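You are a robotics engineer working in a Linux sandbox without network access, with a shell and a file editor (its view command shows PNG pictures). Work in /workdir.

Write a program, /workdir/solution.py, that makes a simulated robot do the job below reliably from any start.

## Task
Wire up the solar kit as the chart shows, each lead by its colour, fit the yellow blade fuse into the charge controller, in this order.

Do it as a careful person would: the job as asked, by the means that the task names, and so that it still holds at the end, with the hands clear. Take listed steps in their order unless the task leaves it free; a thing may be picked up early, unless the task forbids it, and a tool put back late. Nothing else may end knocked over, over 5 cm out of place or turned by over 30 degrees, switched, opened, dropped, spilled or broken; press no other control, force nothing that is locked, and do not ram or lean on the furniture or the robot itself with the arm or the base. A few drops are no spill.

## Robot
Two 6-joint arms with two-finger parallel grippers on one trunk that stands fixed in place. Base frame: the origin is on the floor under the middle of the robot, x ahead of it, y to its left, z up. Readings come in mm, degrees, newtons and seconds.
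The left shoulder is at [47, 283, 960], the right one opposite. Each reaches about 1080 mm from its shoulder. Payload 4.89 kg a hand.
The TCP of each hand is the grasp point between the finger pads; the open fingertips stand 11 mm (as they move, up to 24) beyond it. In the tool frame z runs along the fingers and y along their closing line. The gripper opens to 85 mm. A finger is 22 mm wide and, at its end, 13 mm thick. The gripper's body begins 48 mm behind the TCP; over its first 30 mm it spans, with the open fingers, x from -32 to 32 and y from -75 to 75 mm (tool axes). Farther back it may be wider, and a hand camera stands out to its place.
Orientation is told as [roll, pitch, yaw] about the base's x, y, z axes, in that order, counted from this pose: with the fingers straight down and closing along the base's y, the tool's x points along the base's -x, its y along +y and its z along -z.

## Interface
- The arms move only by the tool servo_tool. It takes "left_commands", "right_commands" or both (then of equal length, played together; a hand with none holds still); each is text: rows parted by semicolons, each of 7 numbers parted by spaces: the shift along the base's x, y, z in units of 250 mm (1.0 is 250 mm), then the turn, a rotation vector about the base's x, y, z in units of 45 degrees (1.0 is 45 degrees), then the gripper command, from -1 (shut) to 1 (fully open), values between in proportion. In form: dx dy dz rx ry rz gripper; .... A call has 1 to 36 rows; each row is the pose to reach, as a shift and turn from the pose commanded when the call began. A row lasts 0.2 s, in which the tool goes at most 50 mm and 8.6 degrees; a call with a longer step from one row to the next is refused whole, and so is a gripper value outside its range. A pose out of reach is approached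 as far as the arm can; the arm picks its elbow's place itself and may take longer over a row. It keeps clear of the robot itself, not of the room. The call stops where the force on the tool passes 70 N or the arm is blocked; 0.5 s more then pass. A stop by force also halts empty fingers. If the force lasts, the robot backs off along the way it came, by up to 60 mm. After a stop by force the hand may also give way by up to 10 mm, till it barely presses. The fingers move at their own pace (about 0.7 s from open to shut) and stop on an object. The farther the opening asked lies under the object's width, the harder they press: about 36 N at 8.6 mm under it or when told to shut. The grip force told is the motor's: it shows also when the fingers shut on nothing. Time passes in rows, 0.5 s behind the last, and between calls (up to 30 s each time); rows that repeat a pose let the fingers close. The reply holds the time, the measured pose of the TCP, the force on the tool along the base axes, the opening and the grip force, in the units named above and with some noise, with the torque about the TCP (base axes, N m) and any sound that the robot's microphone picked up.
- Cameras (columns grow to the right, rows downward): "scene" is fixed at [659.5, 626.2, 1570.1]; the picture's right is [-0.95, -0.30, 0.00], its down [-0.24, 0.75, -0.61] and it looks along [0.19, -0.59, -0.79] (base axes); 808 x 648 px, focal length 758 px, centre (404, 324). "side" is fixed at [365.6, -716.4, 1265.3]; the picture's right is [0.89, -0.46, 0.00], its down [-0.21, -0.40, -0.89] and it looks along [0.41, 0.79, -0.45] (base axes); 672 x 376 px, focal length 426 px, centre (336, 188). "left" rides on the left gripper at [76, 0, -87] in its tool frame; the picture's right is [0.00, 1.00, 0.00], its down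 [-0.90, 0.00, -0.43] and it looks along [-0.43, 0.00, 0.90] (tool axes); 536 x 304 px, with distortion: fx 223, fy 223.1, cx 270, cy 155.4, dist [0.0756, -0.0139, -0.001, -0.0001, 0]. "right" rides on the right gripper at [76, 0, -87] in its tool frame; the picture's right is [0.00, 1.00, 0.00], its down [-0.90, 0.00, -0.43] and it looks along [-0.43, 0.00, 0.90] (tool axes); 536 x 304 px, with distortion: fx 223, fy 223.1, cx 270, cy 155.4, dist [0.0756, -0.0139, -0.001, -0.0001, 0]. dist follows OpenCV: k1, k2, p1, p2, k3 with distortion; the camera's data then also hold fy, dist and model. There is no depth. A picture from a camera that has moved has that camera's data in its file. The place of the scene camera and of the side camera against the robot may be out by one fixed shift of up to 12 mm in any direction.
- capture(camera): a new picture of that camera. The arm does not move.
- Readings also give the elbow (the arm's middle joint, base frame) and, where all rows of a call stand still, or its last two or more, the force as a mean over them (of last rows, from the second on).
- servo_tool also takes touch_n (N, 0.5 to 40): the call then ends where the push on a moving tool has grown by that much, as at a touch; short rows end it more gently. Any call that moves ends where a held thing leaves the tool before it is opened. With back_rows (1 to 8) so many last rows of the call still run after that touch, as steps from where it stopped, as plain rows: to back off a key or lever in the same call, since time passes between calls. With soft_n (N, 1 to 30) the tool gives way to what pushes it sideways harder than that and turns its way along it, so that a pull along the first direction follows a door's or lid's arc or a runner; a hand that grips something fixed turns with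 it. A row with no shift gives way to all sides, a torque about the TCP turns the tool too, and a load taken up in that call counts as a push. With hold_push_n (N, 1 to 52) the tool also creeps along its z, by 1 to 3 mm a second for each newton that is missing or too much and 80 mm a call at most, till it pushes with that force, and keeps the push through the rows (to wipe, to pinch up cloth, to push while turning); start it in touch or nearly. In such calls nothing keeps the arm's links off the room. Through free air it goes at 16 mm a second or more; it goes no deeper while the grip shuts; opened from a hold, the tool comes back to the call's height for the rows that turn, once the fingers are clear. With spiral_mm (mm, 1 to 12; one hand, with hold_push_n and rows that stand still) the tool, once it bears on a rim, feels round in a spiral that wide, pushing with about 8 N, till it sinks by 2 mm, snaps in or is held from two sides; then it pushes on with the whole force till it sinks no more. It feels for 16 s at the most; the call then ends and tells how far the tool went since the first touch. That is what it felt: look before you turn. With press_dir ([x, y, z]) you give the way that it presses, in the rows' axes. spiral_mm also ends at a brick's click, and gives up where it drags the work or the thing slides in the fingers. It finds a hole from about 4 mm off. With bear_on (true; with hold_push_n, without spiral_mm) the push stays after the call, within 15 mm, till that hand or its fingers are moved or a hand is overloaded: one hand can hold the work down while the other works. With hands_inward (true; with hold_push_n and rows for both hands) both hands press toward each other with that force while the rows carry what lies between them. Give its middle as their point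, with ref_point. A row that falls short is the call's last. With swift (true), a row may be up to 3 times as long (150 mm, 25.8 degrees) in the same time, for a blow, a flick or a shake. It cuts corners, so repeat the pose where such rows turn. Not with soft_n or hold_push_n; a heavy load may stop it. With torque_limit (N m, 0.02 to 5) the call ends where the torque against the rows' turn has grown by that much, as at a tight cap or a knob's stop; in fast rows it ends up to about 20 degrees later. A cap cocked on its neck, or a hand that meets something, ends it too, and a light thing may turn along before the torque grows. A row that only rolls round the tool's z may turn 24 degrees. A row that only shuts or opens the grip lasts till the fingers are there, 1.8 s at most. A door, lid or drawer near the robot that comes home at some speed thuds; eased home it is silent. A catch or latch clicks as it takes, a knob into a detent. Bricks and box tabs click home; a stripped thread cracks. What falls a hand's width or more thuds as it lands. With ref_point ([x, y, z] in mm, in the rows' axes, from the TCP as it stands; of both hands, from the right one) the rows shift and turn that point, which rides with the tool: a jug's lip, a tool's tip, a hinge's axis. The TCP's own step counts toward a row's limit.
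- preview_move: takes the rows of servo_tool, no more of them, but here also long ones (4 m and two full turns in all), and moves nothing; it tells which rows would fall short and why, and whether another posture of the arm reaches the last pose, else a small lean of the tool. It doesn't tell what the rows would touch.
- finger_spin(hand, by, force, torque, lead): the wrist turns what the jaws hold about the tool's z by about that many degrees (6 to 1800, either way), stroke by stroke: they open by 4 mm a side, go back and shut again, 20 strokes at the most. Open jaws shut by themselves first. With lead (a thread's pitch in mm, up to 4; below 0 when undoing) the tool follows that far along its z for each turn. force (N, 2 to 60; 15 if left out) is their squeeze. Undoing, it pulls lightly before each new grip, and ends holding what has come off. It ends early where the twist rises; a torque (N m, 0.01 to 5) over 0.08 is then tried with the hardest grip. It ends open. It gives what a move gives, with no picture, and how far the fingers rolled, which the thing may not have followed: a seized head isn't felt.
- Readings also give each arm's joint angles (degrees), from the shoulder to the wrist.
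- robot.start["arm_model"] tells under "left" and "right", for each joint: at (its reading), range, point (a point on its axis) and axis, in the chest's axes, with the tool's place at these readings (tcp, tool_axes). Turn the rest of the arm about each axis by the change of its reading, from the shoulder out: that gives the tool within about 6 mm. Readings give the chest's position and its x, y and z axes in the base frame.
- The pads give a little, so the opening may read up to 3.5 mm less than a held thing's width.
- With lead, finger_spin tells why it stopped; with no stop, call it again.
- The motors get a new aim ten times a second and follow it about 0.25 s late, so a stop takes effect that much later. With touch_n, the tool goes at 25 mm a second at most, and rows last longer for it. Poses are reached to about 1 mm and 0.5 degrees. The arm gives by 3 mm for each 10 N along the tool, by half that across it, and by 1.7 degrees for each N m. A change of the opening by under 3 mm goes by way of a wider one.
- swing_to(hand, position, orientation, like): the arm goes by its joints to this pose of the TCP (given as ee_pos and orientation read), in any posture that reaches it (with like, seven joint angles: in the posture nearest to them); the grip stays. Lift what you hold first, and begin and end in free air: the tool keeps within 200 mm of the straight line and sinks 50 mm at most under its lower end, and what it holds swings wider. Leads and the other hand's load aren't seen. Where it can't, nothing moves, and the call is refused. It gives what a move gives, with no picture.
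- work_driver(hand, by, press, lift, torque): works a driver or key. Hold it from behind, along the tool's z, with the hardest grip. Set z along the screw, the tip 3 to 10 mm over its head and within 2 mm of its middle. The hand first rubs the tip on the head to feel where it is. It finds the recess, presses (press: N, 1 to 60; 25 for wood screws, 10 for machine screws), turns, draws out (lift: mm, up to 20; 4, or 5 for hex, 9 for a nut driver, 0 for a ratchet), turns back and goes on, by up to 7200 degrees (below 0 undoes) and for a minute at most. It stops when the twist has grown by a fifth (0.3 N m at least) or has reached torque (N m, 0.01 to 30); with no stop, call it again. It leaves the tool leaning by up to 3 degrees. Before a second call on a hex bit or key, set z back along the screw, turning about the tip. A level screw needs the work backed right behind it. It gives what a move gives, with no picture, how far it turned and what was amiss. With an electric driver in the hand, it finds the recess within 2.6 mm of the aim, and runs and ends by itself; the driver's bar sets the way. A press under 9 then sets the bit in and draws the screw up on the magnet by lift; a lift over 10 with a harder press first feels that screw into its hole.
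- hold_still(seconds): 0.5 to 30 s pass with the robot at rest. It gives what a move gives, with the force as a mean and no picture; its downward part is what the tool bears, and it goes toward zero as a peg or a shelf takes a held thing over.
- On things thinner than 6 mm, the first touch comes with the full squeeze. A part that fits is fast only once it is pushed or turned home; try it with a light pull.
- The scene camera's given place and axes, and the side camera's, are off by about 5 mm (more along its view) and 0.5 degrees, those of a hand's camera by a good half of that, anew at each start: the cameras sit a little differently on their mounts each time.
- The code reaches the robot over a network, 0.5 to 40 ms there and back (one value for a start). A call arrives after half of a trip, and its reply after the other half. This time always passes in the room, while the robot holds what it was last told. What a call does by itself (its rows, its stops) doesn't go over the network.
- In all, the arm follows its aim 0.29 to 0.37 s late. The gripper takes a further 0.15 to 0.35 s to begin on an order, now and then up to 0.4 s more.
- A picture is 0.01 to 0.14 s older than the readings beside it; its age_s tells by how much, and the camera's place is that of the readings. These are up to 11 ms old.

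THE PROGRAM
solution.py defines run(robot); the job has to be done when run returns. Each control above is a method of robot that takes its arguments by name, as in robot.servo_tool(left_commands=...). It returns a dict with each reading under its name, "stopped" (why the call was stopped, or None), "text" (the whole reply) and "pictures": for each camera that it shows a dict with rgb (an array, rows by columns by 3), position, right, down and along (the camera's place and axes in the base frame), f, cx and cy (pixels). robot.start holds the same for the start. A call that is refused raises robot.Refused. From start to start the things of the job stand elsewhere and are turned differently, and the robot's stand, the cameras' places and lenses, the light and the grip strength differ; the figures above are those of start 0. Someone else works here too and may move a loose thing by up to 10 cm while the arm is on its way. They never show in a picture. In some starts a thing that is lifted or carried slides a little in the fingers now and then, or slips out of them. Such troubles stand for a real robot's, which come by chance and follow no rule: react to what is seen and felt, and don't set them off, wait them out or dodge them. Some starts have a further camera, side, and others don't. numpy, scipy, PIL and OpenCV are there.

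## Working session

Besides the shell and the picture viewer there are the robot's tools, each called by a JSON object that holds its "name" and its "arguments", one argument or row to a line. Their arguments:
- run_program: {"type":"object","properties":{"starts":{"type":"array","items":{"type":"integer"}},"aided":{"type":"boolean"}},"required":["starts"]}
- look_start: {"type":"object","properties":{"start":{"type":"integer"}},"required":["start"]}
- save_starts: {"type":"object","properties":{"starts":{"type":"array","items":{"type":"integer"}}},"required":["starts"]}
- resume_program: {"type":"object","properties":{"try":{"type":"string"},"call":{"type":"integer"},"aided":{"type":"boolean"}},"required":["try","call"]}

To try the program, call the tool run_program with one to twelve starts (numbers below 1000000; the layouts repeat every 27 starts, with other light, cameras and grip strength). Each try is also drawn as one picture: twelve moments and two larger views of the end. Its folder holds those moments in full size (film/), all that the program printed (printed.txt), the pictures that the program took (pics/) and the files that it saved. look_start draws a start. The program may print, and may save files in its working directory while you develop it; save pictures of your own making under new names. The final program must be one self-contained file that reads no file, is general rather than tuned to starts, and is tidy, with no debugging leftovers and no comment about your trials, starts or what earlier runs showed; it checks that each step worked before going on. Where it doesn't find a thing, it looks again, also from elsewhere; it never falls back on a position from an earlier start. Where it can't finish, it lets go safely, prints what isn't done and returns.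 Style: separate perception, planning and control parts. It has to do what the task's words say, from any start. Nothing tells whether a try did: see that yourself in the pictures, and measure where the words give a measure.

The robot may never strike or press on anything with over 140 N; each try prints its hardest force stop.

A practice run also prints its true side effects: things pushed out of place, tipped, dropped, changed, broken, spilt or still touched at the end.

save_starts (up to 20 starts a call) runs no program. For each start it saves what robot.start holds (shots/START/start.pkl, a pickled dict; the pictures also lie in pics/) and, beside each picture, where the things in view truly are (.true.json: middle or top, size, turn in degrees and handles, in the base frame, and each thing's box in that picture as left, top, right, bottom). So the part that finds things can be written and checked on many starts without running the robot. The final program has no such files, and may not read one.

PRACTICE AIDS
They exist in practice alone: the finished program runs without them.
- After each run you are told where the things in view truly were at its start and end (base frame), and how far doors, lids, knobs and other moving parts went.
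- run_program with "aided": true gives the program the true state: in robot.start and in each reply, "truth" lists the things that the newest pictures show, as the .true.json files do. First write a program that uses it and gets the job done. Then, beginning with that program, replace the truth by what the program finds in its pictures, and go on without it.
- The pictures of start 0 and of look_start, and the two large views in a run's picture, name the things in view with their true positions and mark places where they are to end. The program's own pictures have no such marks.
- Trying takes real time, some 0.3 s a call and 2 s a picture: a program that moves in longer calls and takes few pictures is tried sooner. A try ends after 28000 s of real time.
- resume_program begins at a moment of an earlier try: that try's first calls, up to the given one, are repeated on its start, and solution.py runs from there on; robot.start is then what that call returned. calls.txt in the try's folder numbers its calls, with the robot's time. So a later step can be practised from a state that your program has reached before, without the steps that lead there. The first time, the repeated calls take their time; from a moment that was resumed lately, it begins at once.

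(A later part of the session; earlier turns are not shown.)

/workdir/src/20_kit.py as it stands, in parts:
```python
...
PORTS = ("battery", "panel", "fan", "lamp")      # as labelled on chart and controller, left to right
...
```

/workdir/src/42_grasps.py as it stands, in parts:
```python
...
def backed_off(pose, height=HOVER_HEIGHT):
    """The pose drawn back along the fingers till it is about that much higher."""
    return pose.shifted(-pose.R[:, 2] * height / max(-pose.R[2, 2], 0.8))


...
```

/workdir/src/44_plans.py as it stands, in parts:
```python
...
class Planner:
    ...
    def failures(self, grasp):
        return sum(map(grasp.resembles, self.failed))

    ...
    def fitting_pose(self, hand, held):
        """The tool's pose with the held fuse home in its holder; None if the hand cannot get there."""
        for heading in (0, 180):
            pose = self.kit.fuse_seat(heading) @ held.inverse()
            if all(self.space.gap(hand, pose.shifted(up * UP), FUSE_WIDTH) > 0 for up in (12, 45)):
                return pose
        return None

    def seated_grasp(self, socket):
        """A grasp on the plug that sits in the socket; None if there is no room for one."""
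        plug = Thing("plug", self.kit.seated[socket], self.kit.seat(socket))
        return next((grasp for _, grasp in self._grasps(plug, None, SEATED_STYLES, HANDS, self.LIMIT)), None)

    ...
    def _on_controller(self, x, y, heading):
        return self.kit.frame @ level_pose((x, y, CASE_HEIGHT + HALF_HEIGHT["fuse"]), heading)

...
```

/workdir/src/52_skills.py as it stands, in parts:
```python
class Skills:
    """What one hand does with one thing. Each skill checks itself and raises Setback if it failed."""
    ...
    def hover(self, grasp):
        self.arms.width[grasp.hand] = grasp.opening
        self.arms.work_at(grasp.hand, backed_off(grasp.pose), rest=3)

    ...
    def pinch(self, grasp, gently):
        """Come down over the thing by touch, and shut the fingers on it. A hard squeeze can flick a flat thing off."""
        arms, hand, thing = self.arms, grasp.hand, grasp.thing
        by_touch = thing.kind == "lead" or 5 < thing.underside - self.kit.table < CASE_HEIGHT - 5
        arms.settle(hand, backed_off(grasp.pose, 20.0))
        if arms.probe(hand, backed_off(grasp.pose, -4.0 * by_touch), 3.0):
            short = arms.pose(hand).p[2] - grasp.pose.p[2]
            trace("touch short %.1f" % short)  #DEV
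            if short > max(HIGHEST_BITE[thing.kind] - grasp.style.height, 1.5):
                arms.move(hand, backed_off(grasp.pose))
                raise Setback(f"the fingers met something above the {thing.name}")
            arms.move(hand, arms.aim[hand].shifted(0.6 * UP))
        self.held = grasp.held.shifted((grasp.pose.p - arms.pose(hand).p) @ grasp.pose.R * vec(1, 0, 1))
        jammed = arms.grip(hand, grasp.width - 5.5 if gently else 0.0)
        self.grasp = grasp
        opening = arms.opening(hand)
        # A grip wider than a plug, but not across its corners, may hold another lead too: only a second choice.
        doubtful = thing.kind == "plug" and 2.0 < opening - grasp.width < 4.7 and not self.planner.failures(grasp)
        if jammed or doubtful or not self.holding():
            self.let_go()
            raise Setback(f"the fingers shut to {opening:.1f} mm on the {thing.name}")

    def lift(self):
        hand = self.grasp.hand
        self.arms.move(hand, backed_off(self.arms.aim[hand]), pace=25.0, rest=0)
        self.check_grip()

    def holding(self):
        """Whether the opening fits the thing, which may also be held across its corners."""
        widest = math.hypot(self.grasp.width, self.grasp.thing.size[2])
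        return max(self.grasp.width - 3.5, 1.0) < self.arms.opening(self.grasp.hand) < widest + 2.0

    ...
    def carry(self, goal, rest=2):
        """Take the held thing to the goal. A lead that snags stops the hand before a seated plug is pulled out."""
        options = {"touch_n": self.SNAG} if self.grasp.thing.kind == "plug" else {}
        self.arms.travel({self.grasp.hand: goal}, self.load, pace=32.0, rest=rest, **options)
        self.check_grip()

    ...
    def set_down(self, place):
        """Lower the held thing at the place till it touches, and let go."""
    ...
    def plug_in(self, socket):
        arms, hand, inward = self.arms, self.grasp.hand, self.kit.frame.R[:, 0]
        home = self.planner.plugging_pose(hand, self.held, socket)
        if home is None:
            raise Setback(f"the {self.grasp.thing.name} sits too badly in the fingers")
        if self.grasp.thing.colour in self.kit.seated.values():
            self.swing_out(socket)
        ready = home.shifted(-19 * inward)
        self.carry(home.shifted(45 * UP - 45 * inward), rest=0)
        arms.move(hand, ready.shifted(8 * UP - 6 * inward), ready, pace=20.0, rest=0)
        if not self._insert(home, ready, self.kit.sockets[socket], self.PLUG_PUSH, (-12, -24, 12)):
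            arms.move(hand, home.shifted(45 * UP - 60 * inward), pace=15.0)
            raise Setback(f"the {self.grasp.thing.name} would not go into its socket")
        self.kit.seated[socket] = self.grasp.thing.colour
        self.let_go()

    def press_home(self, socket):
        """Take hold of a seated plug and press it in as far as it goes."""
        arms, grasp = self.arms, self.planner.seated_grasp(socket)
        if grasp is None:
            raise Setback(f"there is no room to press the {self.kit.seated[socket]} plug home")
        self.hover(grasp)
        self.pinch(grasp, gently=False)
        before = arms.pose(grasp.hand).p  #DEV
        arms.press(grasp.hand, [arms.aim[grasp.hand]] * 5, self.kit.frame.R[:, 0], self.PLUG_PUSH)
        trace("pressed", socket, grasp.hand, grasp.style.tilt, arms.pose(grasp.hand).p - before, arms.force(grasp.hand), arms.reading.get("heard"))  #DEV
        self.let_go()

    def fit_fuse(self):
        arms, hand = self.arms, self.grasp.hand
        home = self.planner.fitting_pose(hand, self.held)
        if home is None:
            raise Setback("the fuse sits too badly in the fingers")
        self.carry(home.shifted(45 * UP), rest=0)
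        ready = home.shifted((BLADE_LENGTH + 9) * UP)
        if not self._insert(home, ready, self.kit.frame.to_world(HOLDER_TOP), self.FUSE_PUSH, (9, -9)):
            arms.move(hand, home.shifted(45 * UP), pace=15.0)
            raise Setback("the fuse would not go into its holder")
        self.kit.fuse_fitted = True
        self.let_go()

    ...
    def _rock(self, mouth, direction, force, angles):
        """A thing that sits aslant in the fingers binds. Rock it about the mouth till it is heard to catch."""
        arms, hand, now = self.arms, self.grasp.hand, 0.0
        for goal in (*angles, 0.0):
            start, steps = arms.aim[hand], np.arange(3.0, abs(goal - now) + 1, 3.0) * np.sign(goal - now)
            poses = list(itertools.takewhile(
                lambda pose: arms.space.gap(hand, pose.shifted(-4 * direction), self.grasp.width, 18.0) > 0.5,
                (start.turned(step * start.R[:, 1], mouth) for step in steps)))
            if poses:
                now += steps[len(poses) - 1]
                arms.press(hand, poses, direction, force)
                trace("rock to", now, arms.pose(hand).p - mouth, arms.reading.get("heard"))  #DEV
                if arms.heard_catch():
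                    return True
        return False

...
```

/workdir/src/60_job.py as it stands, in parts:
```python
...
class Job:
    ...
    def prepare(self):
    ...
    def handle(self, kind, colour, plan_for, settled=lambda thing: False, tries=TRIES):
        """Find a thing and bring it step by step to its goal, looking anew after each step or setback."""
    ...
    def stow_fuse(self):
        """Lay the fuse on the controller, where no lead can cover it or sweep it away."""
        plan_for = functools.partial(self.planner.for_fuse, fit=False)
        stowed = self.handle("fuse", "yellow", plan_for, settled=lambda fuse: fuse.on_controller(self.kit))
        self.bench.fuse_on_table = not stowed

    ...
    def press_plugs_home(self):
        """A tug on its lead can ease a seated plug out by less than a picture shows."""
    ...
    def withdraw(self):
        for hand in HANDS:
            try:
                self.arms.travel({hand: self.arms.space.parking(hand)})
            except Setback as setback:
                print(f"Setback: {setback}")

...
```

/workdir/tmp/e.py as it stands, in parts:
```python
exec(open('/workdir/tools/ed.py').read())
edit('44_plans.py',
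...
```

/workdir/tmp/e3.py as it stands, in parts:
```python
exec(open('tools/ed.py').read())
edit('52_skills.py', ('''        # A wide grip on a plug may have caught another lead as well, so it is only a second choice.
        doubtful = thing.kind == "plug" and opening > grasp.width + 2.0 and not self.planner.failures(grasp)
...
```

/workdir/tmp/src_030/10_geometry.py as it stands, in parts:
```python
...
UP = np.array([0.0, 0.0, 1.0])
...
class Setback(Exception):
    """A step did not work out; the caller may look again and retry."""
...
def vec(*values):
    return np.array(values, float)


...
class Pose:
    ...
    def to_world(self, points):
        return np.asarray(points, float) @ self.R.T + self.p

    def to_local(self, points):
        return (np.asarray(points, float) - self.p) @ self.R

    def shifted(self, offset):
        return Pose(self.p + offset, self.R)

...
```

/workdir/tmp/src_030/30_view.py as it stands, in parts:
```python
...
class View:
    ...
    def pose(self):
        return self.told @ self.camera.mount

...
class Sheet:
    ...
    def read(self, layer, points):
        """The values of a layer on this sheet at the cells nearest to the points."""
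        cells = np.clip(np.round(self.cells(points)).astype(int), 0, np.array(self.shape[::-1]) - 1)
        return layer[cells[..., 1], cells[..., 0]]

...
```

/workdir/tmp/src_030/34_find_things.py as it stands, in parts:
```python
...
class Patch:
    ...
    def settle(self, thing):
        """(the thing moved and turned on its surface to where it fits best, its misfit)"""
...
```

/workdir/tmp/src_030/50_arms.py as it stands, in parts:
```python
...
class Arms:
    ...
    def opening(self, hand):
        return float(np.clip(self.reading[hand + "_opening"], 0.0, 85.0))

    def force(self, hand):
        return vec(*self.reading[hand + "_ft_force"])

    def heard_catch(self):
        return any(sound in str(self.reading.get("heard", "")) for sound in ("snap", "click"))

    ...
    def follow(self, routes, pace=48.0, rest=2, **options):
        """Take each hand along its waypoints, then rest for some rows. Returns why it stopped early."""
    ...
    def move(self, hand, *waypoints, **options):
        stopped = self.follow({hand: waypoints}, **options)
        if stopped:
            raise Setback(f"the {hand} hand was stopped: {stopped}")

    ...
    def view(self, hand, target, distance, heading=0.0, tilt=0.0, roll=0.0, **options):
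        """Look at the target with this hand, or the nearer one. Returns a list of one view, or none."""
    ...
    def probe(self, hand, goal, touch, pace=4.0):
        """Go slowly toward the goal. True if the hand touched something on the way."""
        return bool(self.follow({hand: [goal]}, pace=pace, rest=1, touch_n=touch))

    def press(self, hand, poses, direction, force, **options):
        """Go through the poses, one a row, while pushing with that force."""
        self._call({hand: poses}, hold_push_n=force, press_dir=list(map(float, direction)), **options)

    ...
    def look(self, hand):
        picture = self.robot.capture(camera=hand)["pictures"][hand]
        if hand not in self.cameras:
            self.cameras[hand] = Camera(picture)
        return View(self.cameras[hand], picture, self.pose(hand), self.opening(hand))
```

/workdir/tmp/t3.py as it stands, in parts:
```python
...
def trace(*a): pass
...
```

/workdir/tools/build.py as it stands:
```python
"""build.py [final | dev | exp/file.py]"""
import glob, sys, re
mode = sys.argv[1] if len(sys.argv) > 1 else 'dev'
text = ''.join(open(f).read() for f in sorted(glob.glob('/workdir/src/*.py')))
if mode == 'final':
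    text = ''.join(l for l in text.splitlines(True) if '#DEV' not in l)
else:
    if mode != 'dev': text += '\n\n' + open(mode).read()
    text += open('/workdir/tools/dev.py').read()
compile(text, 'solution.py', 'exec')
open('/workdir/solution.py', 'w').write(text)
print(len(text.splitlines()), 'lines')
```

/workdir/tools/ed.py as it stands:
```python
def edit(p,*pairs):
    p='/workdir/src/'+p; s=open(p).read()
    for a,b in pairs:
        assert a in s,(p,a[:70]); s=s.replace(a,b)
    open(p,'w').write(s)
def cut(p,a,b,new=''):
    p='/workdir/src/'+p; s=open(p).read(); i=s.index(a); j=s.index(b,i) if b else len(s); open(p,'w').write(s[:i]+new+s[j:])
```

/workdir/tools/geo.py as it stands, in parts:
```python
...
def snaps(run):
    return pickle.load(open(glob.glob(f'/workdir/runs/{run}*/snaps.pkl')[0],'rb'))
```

View /workdir/tmp/a.png

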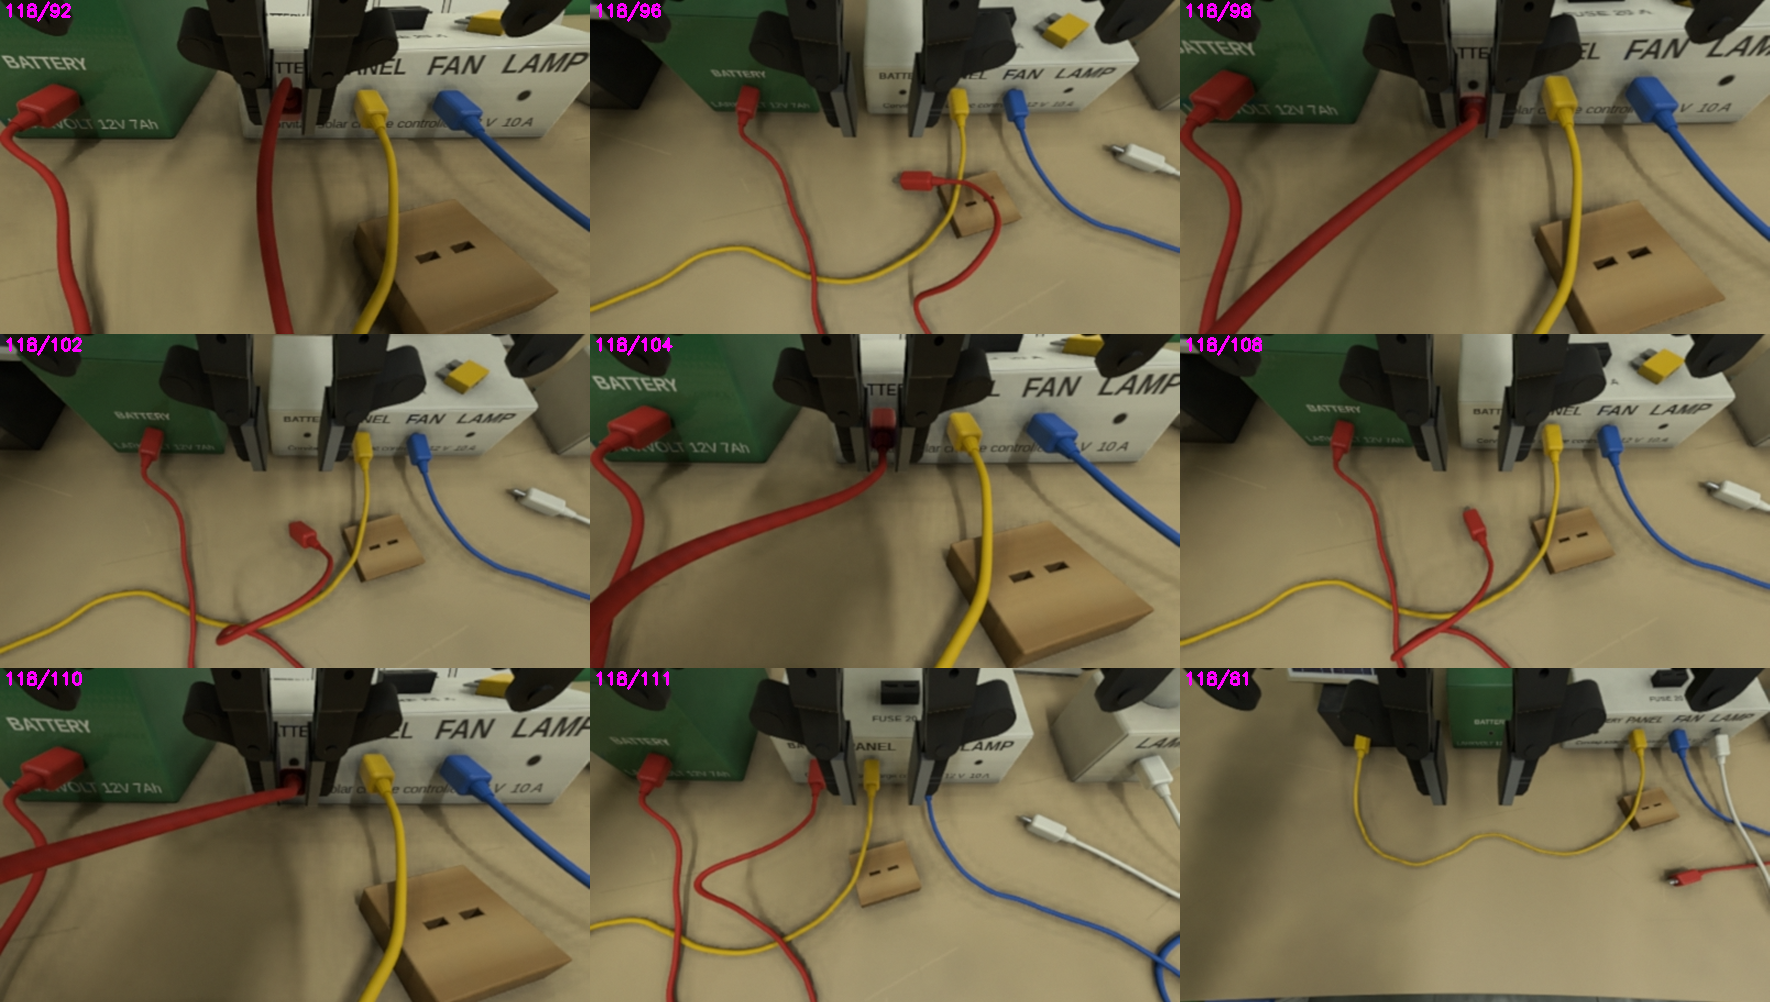

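```bash
cd /workdir; for r in runs/032*; do echo $r; awk '/fit_fuse>/{f=1} f' $r/trace.txt | grep "hold truth\|push to\|spiral to\|rock to\|SETBACK\|went since\|plan " | sed "s/.*'the .* tool went since the first touch'/  went/; s/.*went since/ went/" | cut -c1-200; done
```

```text
runs/032_start2106
    plan yellow fuse [910.3 106.4 810.3] ('fit', 'fuse', '6', 'left', (180, 0, -48, 0, -4, 12, 0.8), None, None, None)
    SETBACK the fingers shut to 0.2 mm on the yellow fuse
    plan yellow fuse [940.5 104.3 810.3] ('fit', 'fuse', '6', 'left', (180, 0, -48, 0, -4, 12, 0.8), None, None, None)
    hold truth-nominal [ 4.3 -0.2  0.1]
    push to [ 0.5 -0.6  4.2] None
    rock to 9.0 [-9.9 -0.9 34.6] None
    rock to -9.0 [-20.5  -1.1  27. ] None
    rock to 0.0 [-17.5  -1.4  24.1] None
    hold truth-nominal [ 7.5 -0.3  3.6]
    push to [-1.4 -1.1 -5. ] None
  went: [-8.0, 1.9, -7.5], 'stops so far': '1, the hardest at 70 N'}
    spiral to [ -9.3   0.9 -12.5] None
    rock to 9.0 [-23.7   1.   17.5] None
    rock to -9.0 [-30.1   0.9   9.5] None
    rock to 0.0 [-28.3   0.8  12.4] None
    SETBACK the fuse would not go into its holder
    plan yellow fuse [934.8 109.7 810.3] ('carry', 'fuse', '16', 'left', (0, 0, 15, 0, 0, 14, 1.2), (array([909.4,  -9. , 810.3]), -40), None, None)
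    plan yellow fuse [909.2  -9.4 810.3] ('fit', 'fuse', '4', 'right', (180, 0, -55, 0, -4, 12, 0.8), None, None, None)
    SETBACK the fuse would not go into its holder
    plan yellow fuse [908.7  -8.8 810.3] ('fit', 'fuse', '18', 'right', (180, 0, -55, 0, -4, 12, 0.8), None, None, None)
    hold truth-nominal [ 0.3 -0.2 -3.4]
    push to [-0.4  0.5 -0.9] snap
runs/032_start2114
    plan yellow fuse [908.4 -57.7 810.1] ('fit', 'fuse', '4', 'right', (180, 0, -55, 0, -4, 12, 0.8), None, None, None)
    hold truth-nominal [ 5.2 -0.3 -1.5]
    push to [ 0.3 -0.   7. ] None
  went: [3.9, -2.4, -9.9], 'stopped in row 5 (right hand)': 'it sank and bears again, or is held from two sides; the commanded pose is now the measured one'}
    spiral to [ 4.5 -2.7 -2.8] None
    rock to 9.0 [-3.7 -2.  26.6] None
    rock to -9.0 [-11.3  -2.8  24.4] None
    rock to 0.0 [-7.5 -2.8 25.3] None
    hold truth-nominal [ 6.8 -0.4 -1.1]
    push to [-1.2  1.3 -3.8] None
  went: [-6.3, 1.5, -2.0]}
    spiral to [-7.2  1.4 -5.9] None
    rock to 9.0 [-18.9   3.6  21.8] None
    rock to -9.0 [-26.5   4.6  13.7] None
    rock to 0.0 [-24.4   4.7  16.5] None
    SETBACK the fuse would not go into its holder
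    plan yellow fuse [899.  -70.6 810.1] ('fit', 'fuse', '4', 'right', (180, 0, -55, 0, -4, 12, 0.8), None, None, None)
    SETBACK the fuse would not go into its holder
    plan yellow fuse [899.3 -70.6 810.1] ('carry', 'fuse', '18', 'right', (0, 0, 30, 0, 0, 14, 1.2), (array([909.2,  57.2, 810.1]), 40), None, None)
    plan yellow fuse [909.3  55.7 810.1] ('fit', 'fuse', '4', 'left', (180, 0, -55, 0, -4, 12, 0.8), None, None, None)
    hold truth-nominal [-0.8  0.4 -5.4]
    push to [ 0.5 -0.1  0.4] snap
runs/032_start2117
    plan yellow fuse [910.7 107.  810.2] ('fit', 'fuse', '4', 'left', (180, 0, -55, 0, -4, 12, 0.8), None, None, None)
    hold truth-nominal [ 5.5 -0.3 -0.9]
    push to [ 0.6 -1.   5.8] None
    rock to 9.0 [-6.8 -1.3 35.6] None
    rock to -9.0 [-17.6  -1.7  28.8] None
    rock to 0.0 [-13.6  -1.8  31.2] None
    hold truth-nominal [6.4 0.2 1.6]
    push to [ 1.4  0.4 -1.7] None
  went: [14.7, -0.4, 0.0]}
    spiral to [16.2  0.1 -2.1] None
    rock to 9.0 [ 7.3 -0.2 26. ] None
    rock to -9.0 [-0.7  0.4 24.5] None
    rock to 0.0 [ 2.8 -0.  25.6] None
    SETBACK the fuse would not go into its holder
    plan yellow fuse [908.1 101.6 810.2] ('carry', 'fuse', '18', 'left', (0, 0, 15, 0, 0, 14, 1.2), (array([909.8,  -8.2, 810.2]), -40), None, None)
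    plan yellow fuse [912.9  -7.4 810.2] ('fit', 'fuse', '4', 'right', (180, 0, -55, 0, -4, 12, 0.8), None, None, None)
    SETBACK the fuse would not go into its holder
    plan yellow fuse [915.3  -6.5 810.2] ('fit', 'fuse', '18', 'right', (180, 0, -55, 0, -4, 12, 0.8), None, None, None)
    hold truth-nominal [ 0.2 -0.2 -3.8]
    push to [-0.4  0.2 -0.8] snap
runs/032_start2118
    plan yellow fuse [913.6 -58.2 810. ] ('fit', 'fuse', '4', 'right', (180, 0, -55, 0, -4, 12, 0.8), None, None, None)
    hold truth-nominal [ 4.6 -0.   0.3]
    push to [-0.5  0.3  5.2] None
    rock to 9.0 [-8.8  1.1 34.8] None
    rock to -9.0 [-19.1   1.1  28. ] None
    rock to 0.0 [-14.5   1.5  30.8] None
    hold truth-nominal [7.6 0.2 2.1]
    push to [ 0.1 -0.4 -2.3] None
  went: [-4.5, -3.0, -3.4], 'stopped in row 5 (right hand)': 'it sank and bears again, or is held from two sides; the commanded pose is now the measured one'}
    spiral to [-4.3 -3.3 -5.7] None
    rock to 9.0 [-15.3  -2.4  23.8] None
    rock to -9.0 [-22.   -3.   19.9] None
    rock to 0.0 [-18.8  -3.3  21.8] None
    SETBACK the fuse would not go into its holder
    plan yellow fuse [911.5 -61.4 810. ] ('carry', 'fuse', '18', 'right', (0, 0, 30, 0, 0, 14, 1.2), (array([910.1,  57.9, 810. ]), 40), None, None)
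    plan yellow fuse [913.5  56.7 810. ] ('fit', 'fuse', '4', 'left', (180, 0, -55, 0, -4, 12, 0.8), None, None, None)
    SETBACK the fuse would not go into its holder
    plan yellow fuse [915.7  55.9 810. ] ('fit', 'fuse', '18', 'left', (180, 0, -55, 0, -4, 12, 0.8), None, None, None)
    hold truth-nominal [ 0.  -0.2 -4.2]
    push to [-0.6 -0.7 -0.6] snap
runs/032_start2122
    plan yellow fuse [911.6 -57.8 810.1] ('fit', 'fuse', '4', 'right', (180, 0, -55, 0, -4, 12, 0.8), None, None, None)
    SETBACK the fingers shut to 0.0 mm on the yellow fuse
    plan yellow fuse [941.4 -58.4 810.1] ('fit', 'fuse', '4', 'right', (180, 0, -55, 0, -4, 12, 0.8), None, None, None)
    hold truth-nominal [ 4.8  0.2 -1.2]
    push to [-0.2  0.2  0.6] None
    rock to 9.0 [-11.3   0.1  29.5] None
    rock to -9.0 [-21.2   0.3  20.7] None
    rock to 0.0 [-18.6   0.3  21.8] None
    hold truth-nominal [ 4.  -0.4  9.8]
    push to [-0.1  0.2 -3.3] None
  went: [-12.9, 9.8, -2.2]}
    spiral to [-13.2  10.   -5.4] None
    rock to 9.0 [-23.8  11.8  23.2] None
    rock to -9.0 [-31.4  12.   12.8] None
    rock to 0.0 [-28.6  12.   14.5] None
    SETBACK the fuse would not go into its holder
    plan yellow fuse [930.6 -71.7 810.1] ('fit', 'fuse', '4', 'right', (180, 0, -55, 0, -4, 12, 0.8), None, None, None)
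    SETBACK the fuse would not go into its holder
    plan yellow fuse [932.  -72.4 810.1] ('carry', 'fuse', '18', 'right', (0, 0, 30, 0, 0, 14, 1.2), (array([909.4,  58.1, 810.1]), 40), None, None)
    plan yellow fuse [910.8  56.8 810.1] ('fit', 'fuse', '4', 'left', (180, 0, -55, 0, -4, 12, 0.8), None, None, None)
    hold truth-nominal [-0.8 -0.1 -4.2]
    push to [-0.2 -0.5 -0.8] snap
runs/032_start2126
    plan yellow fuse [911.9  57.4 810. ] ('fit', 'fuse', '4', 'left', (180, 0, -55, 0, -4, 12, 0.8), None, None, None)
    hold truth-nominal [ 4.2 -0.   0. ]
    push to [ 0.4 -0.9  5.3] None
    rock to 9.0 [-8.8 -0.7 35.2] None
    rock to -9.0 [-19.3  -0.9  28.9] None
    rock to 0.0 [-14.6  -0.9  32.2] None
    hold truth-nominal [ 4.7 -0.2  1. ]
    push to [ 0.3 -0.1  5.1] None
  went: [3.9, 0.1, -6.9], 'stopped in row 5 (left hand)': 'it sank and bears again, or is held from two sides; the commanded pose is now the measured one'}
    spiral to [ 4.2  0.1 -2. ] None
    rock to 9.0 [-6.   0.3 26.4] None
    rock to -9.0 [-14.3   0.3  24.9] None
    rock to 0.0 [-10.4   0.2  25.9] None
    SETBACK the fuse would not go into its holder
    plan yellow fuse [910.8  52.9 810. ] ('carry', 'fuse', '19', 'left', (270, 0, 25, 0, -1, 12, 5.6), (array([909.5, -57.9, 810. ]), 40), None, None)
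    plan yellow fuse [909.7 -54.  810. ] ('fit', 'fuse', '4', 'right', (180, 0, -55, 0, -4, 12, 0.8), None, None, None)
    SETBACK the fuse would not go into its holder
    plan yellow fuse [909.9 -54.5 810. ] ('fit', 'fuse', '18', 'right', (180, 0, -55, 0, -4, 12, 0.8), None, None, None)
    hold truth-nominal [ 0.   0.2 -5. ]
    push to [ 0.2 -0.2  0.1] snap
```

```bash
cd /workdir; python3 - <<'E'
exec(open('tools/ed.py').read())
cut('52_skills.py','    def press_home(','    def fit_fuse(','''    def press_home(self, socket):
        """Take hold of a seated plug and press it in. One that gives may have sagged, and binds till it is raised."""
        arms, grasp, inward = self.arms, self.planner.seated_grasp(socket), self.kit.frame.R[:, 0]
        if grasp is None:
            raise Setback(f"there is no room to press the {self.kit.seated[socket]} plug home")
        self.hover(grasp)
        for _ in range(3):
            self.pinch(grasp, gently=False)
            start = arms.pose(grasp.hand)
            arms.press(grasp.hand, [arms.aim[grasp.hand]] * 9, inward, self.PLUG_PUSH)
            gave = (arms.pose(grasp.hand).p - start.p) @ inward > 1.5
            trace("pressed", socket, grasp.hand, arms.opening(grasp.hand), arms.pose(grasp.hand).p - start.p, arms.force(grasp.hand), arms.reading.get("heard"))  #DEV
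            if gave and not arms.heard_catch():
                self._rock(self.kit.sockets[socket], inward, self.PLUG_PUSH, (12,))
            self.let_go()
            if not gave:
                return
        raise Setback(f"the {grasp.thing.name} does not stay home")

''')
edit('52_skills.py',
('''        opening = arms.opening(hand)
        # A grip wider than a plug, but not across its corners, may hold another lead too: only a second choice.
        doubtful = thing.kind == "plug" and 2.0 < opening - grasp.width < 4.7 and not self.planner.failures(grasp)
        if jammed or doubtful or not self.holding():
            self.let_go()
''','''        opening = arms.opening(hand)
        if jammed or not self.holding():
            self.let_go()
'''),
('''    def lift(self):
        hand = self.grasp.hand
        self.arms.move(hand, backed_off(self.arms.aim[hand]), pace=25.0, rest=0)
''','''    def lift(self):
        grasp = self.grasp
        # A grip wider than a plug, but not across its corners, may hold another lead too: only a second choice.
        doubtful = grasp.thing.kind == "plug" and 2.0 < self.arms.opening(grasp.hand) - grasp.width < 4.7
        if doubtful and not self.planner.failures(grasp):
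            self.let_go()
            raise Setback(f"the fingers may have caught more than the {grasp.thing.name}")
        self.arms.move(grasp.hand, backed_off(self.arms.aim[grasp.hand]), pace=25.0, rest=0)
'''),
('(-12, -24, 12))','(-12, -24, 12, 0))'),('(9, -9))','(9, -9, 0))'),
('for goal in (*angles, 0.0):','for goal in angles:'),
('pose.shifted(-4 * direction), self.grasp.width, 18.0)','pose.shifted(-4 * direction), self.grasp.opening, 18.0)'))
E
cat > exp/light.py <<'E'
def seen(skills, hand, word, near):
    skills.arms.look(hand)
    T = [t for t in SPY[0].snaps[-1]['truth'] or [] if word in t['name']]
    return min(T, key=lambda t: np.linalg.norm(np.array(t['centre']) - near)) if T else None
OFFS = [(0, 0), (1.5, 0), (-1.5, 0), (3, 0), (-3, 0), (0, 2.5), (5, 0), (-5, 0), (0, 0)]
def cycle(self):
    arms, hand = self.arms, self.grasp.hand
    home = self.planner.fitting_pose(hand, self.held); off = OFFS.pop(0); o = vec(*off, 0)
    def log(tag):
        t = seen(self, hand, 'blade', home.p)
        trace('EXP', off, tag, arms.pose(hand).p - home.p, 'F', arms.force(hand), arms.reading.get('heard'), t and (t['centre'], t.get('tilt')), 't%.1f' % arms.reading['clock'])
    self.carry(home.shifted(45 * UP), rest=0)
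    arms.settle(hand, home.shifted(20 * UP + o)); log('ready')
    if not OFFS:
        for z in np.arange(12, -8, -1.0):
            arms.follow({hand: [home.shifted(z * UP)]}, pace=2.0, rest=2); trace('EXP step', z, '%.1f' % (arms.pose(hand).p - home.p)[2], arms.force(hand), arms.reading.get('heard'))
    else:
        arms.probe(hand, home.shifted(o - 5 * UP), 4.0, pace=2.0); log('touch')
        if not arms.heard_catch():
            arms.press(hand, [arms.aim[hand]] * 5, -UP, 22.0, spiral_mm=6.0); log('spiral')
    arms.move(hand, arms.aim[hand].shifted(30 * UP), pace=6.0); log('out')
    arms.move(hand, home.shifted(45 * UP))
    self.set_down(self.planner._on_controller(30, *((58, 40) if self.kit.frame.to_local(self.grasp.thing.pose.p)[1] > 0 else (-58, -40))) if False else self.grasp.thing.pose)
_let_go = Skills.let_go
EASE = [6.0, 7.0, 7.5, 8.0]
def let_go(self):
    if len(self.kit.seated) > 4 - len(EASE):
        hand = self.grasp.hand; e = EASE.pop()
        self.arms.follow({hand: [self.arms.aim[hand].shifted(-e * self.kit.frame.R[:, 0])]}, pace=3.0)
        trace("EASED", e, self.arms.reading.get("heard"), self.arms.pose(hand).p)
    _let_go(self)
Skills.let_go = let_go
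def run(robot):
    job = Job(robot); job.prepare(); job.stow_fuse()
    Skills.fit_fuse = cycle
    for _ in range(14):
        if OFFS: job.handle('fuse', 'yellow', functools.partial(job.planner.for_fuse, fit=True), tries=3)
    for port in PORTS:
        job.handle('plug', job.wiring[port], functools.partial(job.planner.for_second_plug, socket=('controller', port)), tries=3)
    def show():
        job.arms.view(None, job.kit.frame.to_world((0, 0, 35)), 230, 0, 25)
        trace('EXP plugs', [(t['name'][:3], t['centre']) for t in SPY[0].snaps[-1]['truth'] if 'plug' in t['name'] and t['centre'][2] > 760])
    show(); job.press_plugs_home(); show()
    job.withdraw()
E
python3 tools/build.py exp/light.py
```

```text
2629 lines
```

{"name": "run_program", "arguments": {
  "starts": [2111,2117,2108,2110],
  "aided": true
}}

```text
start 2111: the program ran to its end; ended at 1223 s after 528 calls; force stops 0; side effects: none; picture: runs/033_start2111/film.png
truly, at the start (base frame, mm): yellow kit lead middle [724.0, -325.0, 744.0]; yellow barrel plug middle [640.0, -185.0, 747.0], turned -60.0 degrees; yellow barrel plug middle [683.0, -169.0, 747.0], turned -66.0 degrees; red kit lead middle [731.0, -271.0, 744.0]; red barrel plug middle [795.0, -122.0, 747.0], turned 20.0 degrees; red barrel plug middle [833.0, -145.0, 747.0], turned 0.0 degrees; white kit lead middle [615.0, 179.0, 743.0]; white barrel plug middle [638.0, 18.0, 747.0], turned 116.0 degrees; white barrel plug middle [680.0, 30.0, 747.0], turned 103.0 degrees; blue kit lead middle [790.0, 364.0, 743.0]; blue barrel plug middle [790.0, 215.0, 747.0], turned 75.0 degrees; blue barrel plug middle [832.0, 205.0, 747.0], turned 78.0 degrees; yellow blade fuse middle [802.0, 100.0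, 744.0], turned 35.0 degrees; charge controller middle [941.0, 0.0, 779.0], turned -90.0 degrees; fuse rest middle [755.0, 7.0, 748.0], turned -100.0 degrees
truly, at the end (base frame, mm): yellow kit lead middle [744.0, -112.0, 744.0]; yellow barrel plug middle [857.0, 24.0, 747.0], turned -128.0 degrees; yellow barrel plug middle [642.0, -35.0, 747.0], turned -20.0 degrees; red kit lead middle [724.0, -71.0, 751.0]; red barrel plug middle [865.0, 74.0, 776.0], turned 158.0 degrees; red barrel plug middle [862.0, -117.0, 747.0], turned -95.0 degrees; white kit lead middle [647.0, -12.0, 749.0]; white barrel plug middle [865.0, -75.0, 776.0], turned -12.0 degrees; white barrel plug middle [683.0, 30.0, 747.0], turned 5.0 degrees; blue kit lead middle [729.0, 122.0, 751.0]; blue barrel plug middle [865.0, -25.0, 776.0], turned -12.0 degrees; blue barrel plug middle [866.0, 201.0, 747.0], turned -152.0 degrees; yellow blade fuse middle [916.0, -58.0, 810.0], turned -139.0 degrees; charge controller middle [941.0, 0.0, 779.0], turned -90.0 degrees
Setback: the fingers met something above the yellow fuse
Setback: the fingers shut to 0.2 mm on the yellow plug
real 1794 s, cpu 89 s, 400 MB, 127 pics

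start 2117: the program ran to its end; ended at 1060 s after 482 calls; force stops 0; side effects: none; picture: runs/033_start2117/film.png
truly, at the start (base frame, mm): yellow kit lead middle [610.0, -265.0, 743.0]; yellow barrel plug middle [656.0, -110.0, 747.0], turned 15.0 degrees; yellow barrel plug middle [696.0, -128.0, 747.0], turned 12.0 degrees; red kit lead middle [740.0, -215.0, 743.0]; red barrel plug middle [723.0, -51.0, 747.0], turned 105.0 degrees; red barrel plug middle [764.0, -65.0, 747.0], turned 49.0 degrees; white kit lead middle [626.0, 317.0, 743.0]; white barrel plug middle [637.0, 155.0, 747.0], turned 109.0 degrees; white barrel plug middle [680.0, 164.0, 747.0], turned 96.0 degrees; blue kit lead middle [777.0, 328.0, 743.0]; blue barrel plug middle [800.0, 168.0, 747.0], turned 123.0 degrees; blue barrel plug middle [843.0, 180.0, 747.0], turned 103.0 degrees; yellow blade fuse middle [732.0, 33.0, 744.0], turned -68.0 degrees; charge controller middle [941.0, 50.0, 779.0], turned -90.0 degrees; fuse rest middle [661.0, 41.0, 748.0], turned -95.0 degrees
truly, at the end (base frame, mm): yellow kit lead middle [662.0, -36.0, 748.0]; yellow barrel plug middle [866.0, 75.0, 776.0], turned -176.0 degrees; yellow barrel plug middle [731.0, -142.0, 747.0], turned 123.0 degrees; red kit lead middle [727.0, 0.0, 749.0]; red barrel plug middle [865.0, 125.0, 776.0], turned -176.0 degrees; red barrel plug middle [877.0, -74.0, 747.0], turned -16.0 degrees; white kit lead middle [719.0, 143.0, 750.0]; white barrel plug middle [622.0, 115.0, 747.0], turned 129.0 degrees; white barrel plug middle [866.0, -25.0, 775.0], turned 5.0 degrees; blue kit lead middle [726.0, 106.0, 751.0]; blue barrel plug middle [864.0, 25.0, 776.0], turned -27.0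 degrees; blue barrel plug middle [897.0, 171.0, 747.0], turned -62.0 degrees; yellow blade fuse middle [958.0, 91.0, 810.0], turned -44.0 degrees; charge controller middle [941.0, 50.0, 779.0], turned -90.0 degrees
Setback: the yellow fuse is no longer where it was
Setback: the blue plug does not stay home
real 1575 s, cpu 72 s, 386 MB, 105 pics

start 2108: the program ran to its end; ended at 1283 s after 525 calls; force stops 0; side effects: none; picture: runs/033_start2108/film.png
truly, at the start (base frame, mm): yellow kit lead middle [591.0, -332.0, 741.0]; yellow barrel plug middle [656.0, -184.0, 747.0], turned -32.0 degrees; yellow barrel plug middle [694.0, -207.0, 747.0], turned -21.0 degrees; red kit lead middle [812.0, -210.0, 743.0]; red barrel plug middle [821.0, -60.0, 747.0], turned 122.0 degrees; red barrel plug middle [864.0, -54.0, 747.0], turned 80.0 degrees; white kit lead middle [703.0, 212.0, 743.0]; white barrel plug middle [637.0, 65.0, 747.0], turned 81.0 degrees; white barrel plug middle [679.0, 52.0, 747.0], turned 68.0 degrees; blue kit lead middle [819.0, 170.0, 743.0]; blue barrel plug middle [819.0, 8.0, 747.0], turned 115.0 degrees; blue barrel plug middle [863.0, 14.0, 747.0], turned 95.0 degrees; yellow blade fuse middle [827.0, -235.0, 748.0], turned 85.0 degrees; charge controller middle [941.0, -50.0, 779.0], turned -90.0 degrees; fuse rest middle [699.0, -56.0, 748.0], turned -119.0 degrees
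truly, at the end (base frame, mm): yellow kit lead middle [650.0, -75.0, 747.0]; yellow barrel plug middle [859.0, -31.0, 765.0], turned 37.0 degrees; yellow barrel plug middle [681.0, -249.0, 747.0], turned 58.0 degrees; red kit lead middle [765.0, -133.0, 743.0]; red barrel plug middle [837.0, 24.0, 748.0], turned -132.0 degrees; red barrel plug middle [867.0, -53.0, 747.0], turned -170.0 degrees; white kit lead middle [646.0, -68.0, 750.0]; white barrel plug middle [865.0, -125.0, 776.0], turned 10.0 degrees; white barrel plug middle [708.0, 44.0, 747.0], turned 131.0 degrees; blue kit lead middle [768.0, 70.0, 748.0]; blue barrel plug middle [865.0, -75.0, 776.0], turned 6.0 degrees; blue barrel plug middle [865.0, 11.0, 747.0], turned -1.0 degrees; yellow blade fuse middle [919.0, 5.0, 810.0], turned -139.0 degrees; charge controller middle [941.0, -50.0, 779.0], turned -90.0 degrees
Setback: the fingers shut to 0.0 mm on the yellow plug
Setback: the fingers shut to 0.0 mm on the red plug
real 1845 s, cpu 109 s, 390 MB, 120 pics

start 2110: the program ran to its end; ended at 1279 s after 538 calls; force stops 0; side effects: none; picture: runs/033_start2110/film.png
truly, at the start (base frame, mm): yellow kit lead middle [610.0, -372.0, 743.0]; yellow barrel plug middle [660.0, -217.0, 747.0], turned 13.0 degrees; yellow barrel plug middle [699.0, -236.0, 747.0], turned 9.0 degrees; red kit lead middle [843.0, -405.0, 743.0]; red barrel plug middle [826.0, -243.0, 747.0], turned 116.0 degrees; red barrel plug middle [870.0, -244.0, 747.0], turned 65.0 degrees; white kit lead middle [777.0, 277.0, 743.0]; white barrel plug middle [751.0, 117.0, 747.0], turned 95.0 degrees; white barrel plug middle [795.0, 116.0, 747.0], turned 75.0 degrees; blue kit lead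 middle [762.0, 132.0, 743.0]; blue barrel plug middle [826.0, -4.0, 747.0], turned 113.0 degrees; blue barrel plug middle [868.0, 9.0, 747.0], turned 117.0 degrees; yellow blade fuse middle [809.0, -136.0, 744.0], turned 155.0 degrees; charge controller middle [941.0, -50.0, 779.0], turned -90.0 degrees
truly, at the end (base frame, mm): yellow kit lead middle [658.0, -77.0, 750.0]; yellow barrel plug middle [866.0, -25.0, 776.0], turned 180.0 degrees; yellow barrel plug middle [695.0, -249.0, 747.0], turned 87.0 degrees; red kit lead middle [711.0, -113.0, 749.0]; red barrel plug middle [858.0, 0.0, 751.0], turned -167.0 degrees; red barrel plug middle [867.0, -221.0, 747.0], turned -36.0 degrees; white kit lead middle [694.0, -18.0, 753.0]; white barrel plug middle [864.0, -125.0, 776.0], turned -34.0 degrees; white barrel plug middle [824.0, 114.0, 747.0], turned 78.0 degrees; blue kit lead middle [710.0, -38.0, 760.0]; blue barrel plug middle [865.0, -75.0, 776.0], turned -4.0 degrees; blue barrel plug middle [846.0, -24.0, 747.0], turned -155.0 degrees; yellow blade fuse middle [967.0, -8.0, 810.0], turned -37.0 degrees; charge controller middle [941.0, -50.0, 779.0], turned -90.0 degrees
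Setback: the yellow fuse is no longer where it was
Setback: the white plug does not stay home
Setback: the fingers shut to 0.0 mm on the red plug
real 1918 s, cpu 122 s, 401 MB, 130 pics
```

```bash
cd /workdir; for r in runs/033*; do echo $r; grep -h "EASED\|pressed\|rock to\|EXP plugs\|SETBACK" $r/trace.txt | cut -c1-210 | sed "s/('controller', //"; done
```

```text
runs/033_start2108
    EASED 8.0 None [850.6  24.9 795.4]
    EASED 7.5 None [847.7 -24.6 795.9]
    EASED 7.0 None [846.1 -74.8 795.6]
    EASED 6.0 None [ 850.4 -124.8  795.8]
    EXP plugs [('yel', [859.0, -31.0, 767.0]), ('whi', [863.0, -125.0, 775.0]), ('blu', [859.0, -74.0, 773.0])]
    pressed 'lamp') right 14.0 [2.7 0.1 0.2] [-13.5  -0.6   2.5] None
    rock to 12.0 [-23.9  -0.3  22.9] None
    pressed 'lamp') right 13.7 [1.  0.  0.2] [-17.3  -3.3   3.2] None
    pressed 'fan') right 13.9 [ 3.8 -0.1  0.4] [-9.6  0.7  2.2] None
    rock to 12.0 [-20.8  -0.3  22.9] None
    pressed 'fan') right 13.8 [0.5 0.1 0.4] [-18.1  -4.    2.1] None
    SETBACK the fingers shut to 0.0 mm on the yellow plug
    SETBACK the fingers shut to 0.0 mm on the red plug
    EXP plugs [('yel', [859.0, -31.0, 765.0]), ('whi', [865.0, -125.0, 776.0]), ('blu', [865.0, -75.0, 776.0])]
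runs/033_start2110
    SETBACK the yellow fuse is no longer where it was
    EASED 8.0 None [845.3  24.4 796.3]
    EASED 7.5 None [850.1 -25.  796.6]
    EASED 7.0 None [858.1 -74.8 799.2]
    EASED 6.0 None [ 845.  -124.7  799.3]
    EXP plugs [('yel', [862.0, -26.0, 775.0]), ('whi', [863.0, -125.0, 776.0]), ('blu', [862.0, -75.0, 775.0])]
    pressed 'lamp') right 14.0 [3.  0.3 0.1] [-15.5   1.1   2.4] None
    rock to 12.0 [-24.9   0.2  23.7] None
    pressed 'lamp') right 14.1 [1.7 0.3 0.3] [-15.    0.3   2.4] None
    rock to 12.0 [-25.2   0.2  22.9] None
    pressed 'lamp') right 13.8 [1.5 0.1 0.2] [-14.6  -1.1   2. ] None
    rock to 12.0 [-25.   -0.   23.7] None
    SETBACK the white plug does not stay home
    pressed 'fan') right 14.1 [3.9 0.2 0.4] [-14.1  -0.8   4.2] None
    rock to 12.0 [-21.8   0.5  23.2] None
    pressed 'fan') right 14.0 [0.9 0.  0.3] [-15.   -1.3   2.6] None
    pressed 'panel') right 13.7 [4.1 0.3 0.6] [-14.5  -2.6   1.4] None
    rock to 12.0 [-22.9   0.2  22.8] None
    pressed 'panel') right 14.2 [1.4 0.3 0. ] [-15.4  -0.2   2.5] None
    SETBACK the fingers shut to 0.0 mm on the red plug
    EXP plugs [('yel', [866.0, -25.0, 776.0]), ('whi', [864.0, -125.0, 776.0]), ('blu', [865.0, -75.0, 776.0])]
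runs/033_start2111
    SETBACK the fingers met something above the yellow fuse
    EASED 8.0 None [845.9  74.6 796. ]
    EASED 7.5 pop [844.3  25.  796.2]
    EASED 7.0 None [848.  -25.5 796.3]
    EASED 6.0 None [850.7 -75.4 795.5]
    EXP plugs [('red', [860.0, 72.0, 775.0]), ('whi', [863.0, -75.0, 775.0]), ('blu', [860.0, -25.0, 775.0])]
    pressed 'lamp') right 14.2 [3.3 0.3 0.1] [-16.4  -1.4   2.7] None
    rock to 12.0 [-23.4   0.6  21.6] None
    pressed 'lamp') right 14.0 [0.9 0.1 0. ] [-14.2  -1.4   1.4] None
    pressed 'fan') right 13.9 [5.9 0.3 0.3] [-17.1  -1.8   2. ] None
    rock to 12.0 [-20.7   0.5  21.2] None
    pressed 'fan') right 13.8 [0.7 0.5 0.1] [-16.2  -0.9   1.8] None
    SETBACK the fingers shut to 0.2 mm on the yellow plug
    pressed 'battery') left 14.0 [ 6.7 -0.2  0.4] [-12.8   3.1   4.2] None
    rock to 12.0 [-18.2   0.5  21.6] None
    pressed 'battery') left 14.0 [ 0.4 -0.1 -0.1] [-15.6   4.1   2.7] None
    EXP plugs [('red', [865.0, 74.0, 776.0]), ('whi', [865.0, -75.0, 776.0]), ('blu', [865.0, -25.0, 776.0])]
runs/033_start2117
    SETBACK the yellow fuse is no longer where it was
    EASED 8.0 None [847.6 124.8 796.3]
    EASED 7.5 None [847.2  74.5 795.7]
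    EASED 7.0 None [850.   24.4 795.2]
    EASED 6.0 None [850.3 -25.5 799. ]
    EXP plugs [('yel', [860.0, 74.0, 774.0]), ('red', [860.0, 122.0, 773.0]), ('whi', [863.0, -25.0, 775.0]), ('blu', [862.0, 25.0, 775.0])]
    pressed 'lamp') right 14.2 [ 2.8 -0.1  0.2] [-13.1  -3.6   2.9] None
    rock to 12.0 [-23.6  -0.2  23.8] None
    pressed 'lamp') right 14.0 [1.4 0.  0.1] [-14.1  -3.6   1.4] None
    pressed 'fan') left 13.8 [ 3.7 -0.2  0.1] [-13.3   1.3   0.8] None
    rock to 12.0 [-23.7  -0.2  22.3] None
    pressed 'fan') left 13.9 [ 1.5 -0.3  0.2] [-13.4   2.    1.8] None
    rock to 12.0 [-25.1  -0.6  24.1] None
    pressed 'fan') left 14.1 [ 1.8 -0.3  0.1] [-16.8   2.8   1.7] None
    rock to 12.0 [-25.5  -0.6  23.7] None
    SETBACK the blue plug does not stay home
    pressed 'panel') left 14.1 [ 5.4 -0.2  0.5] [-9.4 -0.9  1.3] None
    rock to 12.0 [-20.   -0.3  22.9] None
    pressed 'panel') left 13.6 [0.8 0.  0.2] [-15.6   3.1   1.9] None
    pressed 'battery') left 13.8 [ 4.3 -0.2  0.6] [-12.1   1.8   4. ] None
    rock to 12.0 [-19.1  -0.3  22.8] None
    pressed 'battery') left 14.1 [0.4 0.  0. ] [-17.1   2.    3.5] None
    EXP plugs [('yel', [866.0, 75.0, 776.0]), ('red', [865.0, 125.0, 776.0]), ('whi', [866.0, -25.0, 775.0]), ('blu', [864.0, 25.0, 776.0])]
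```

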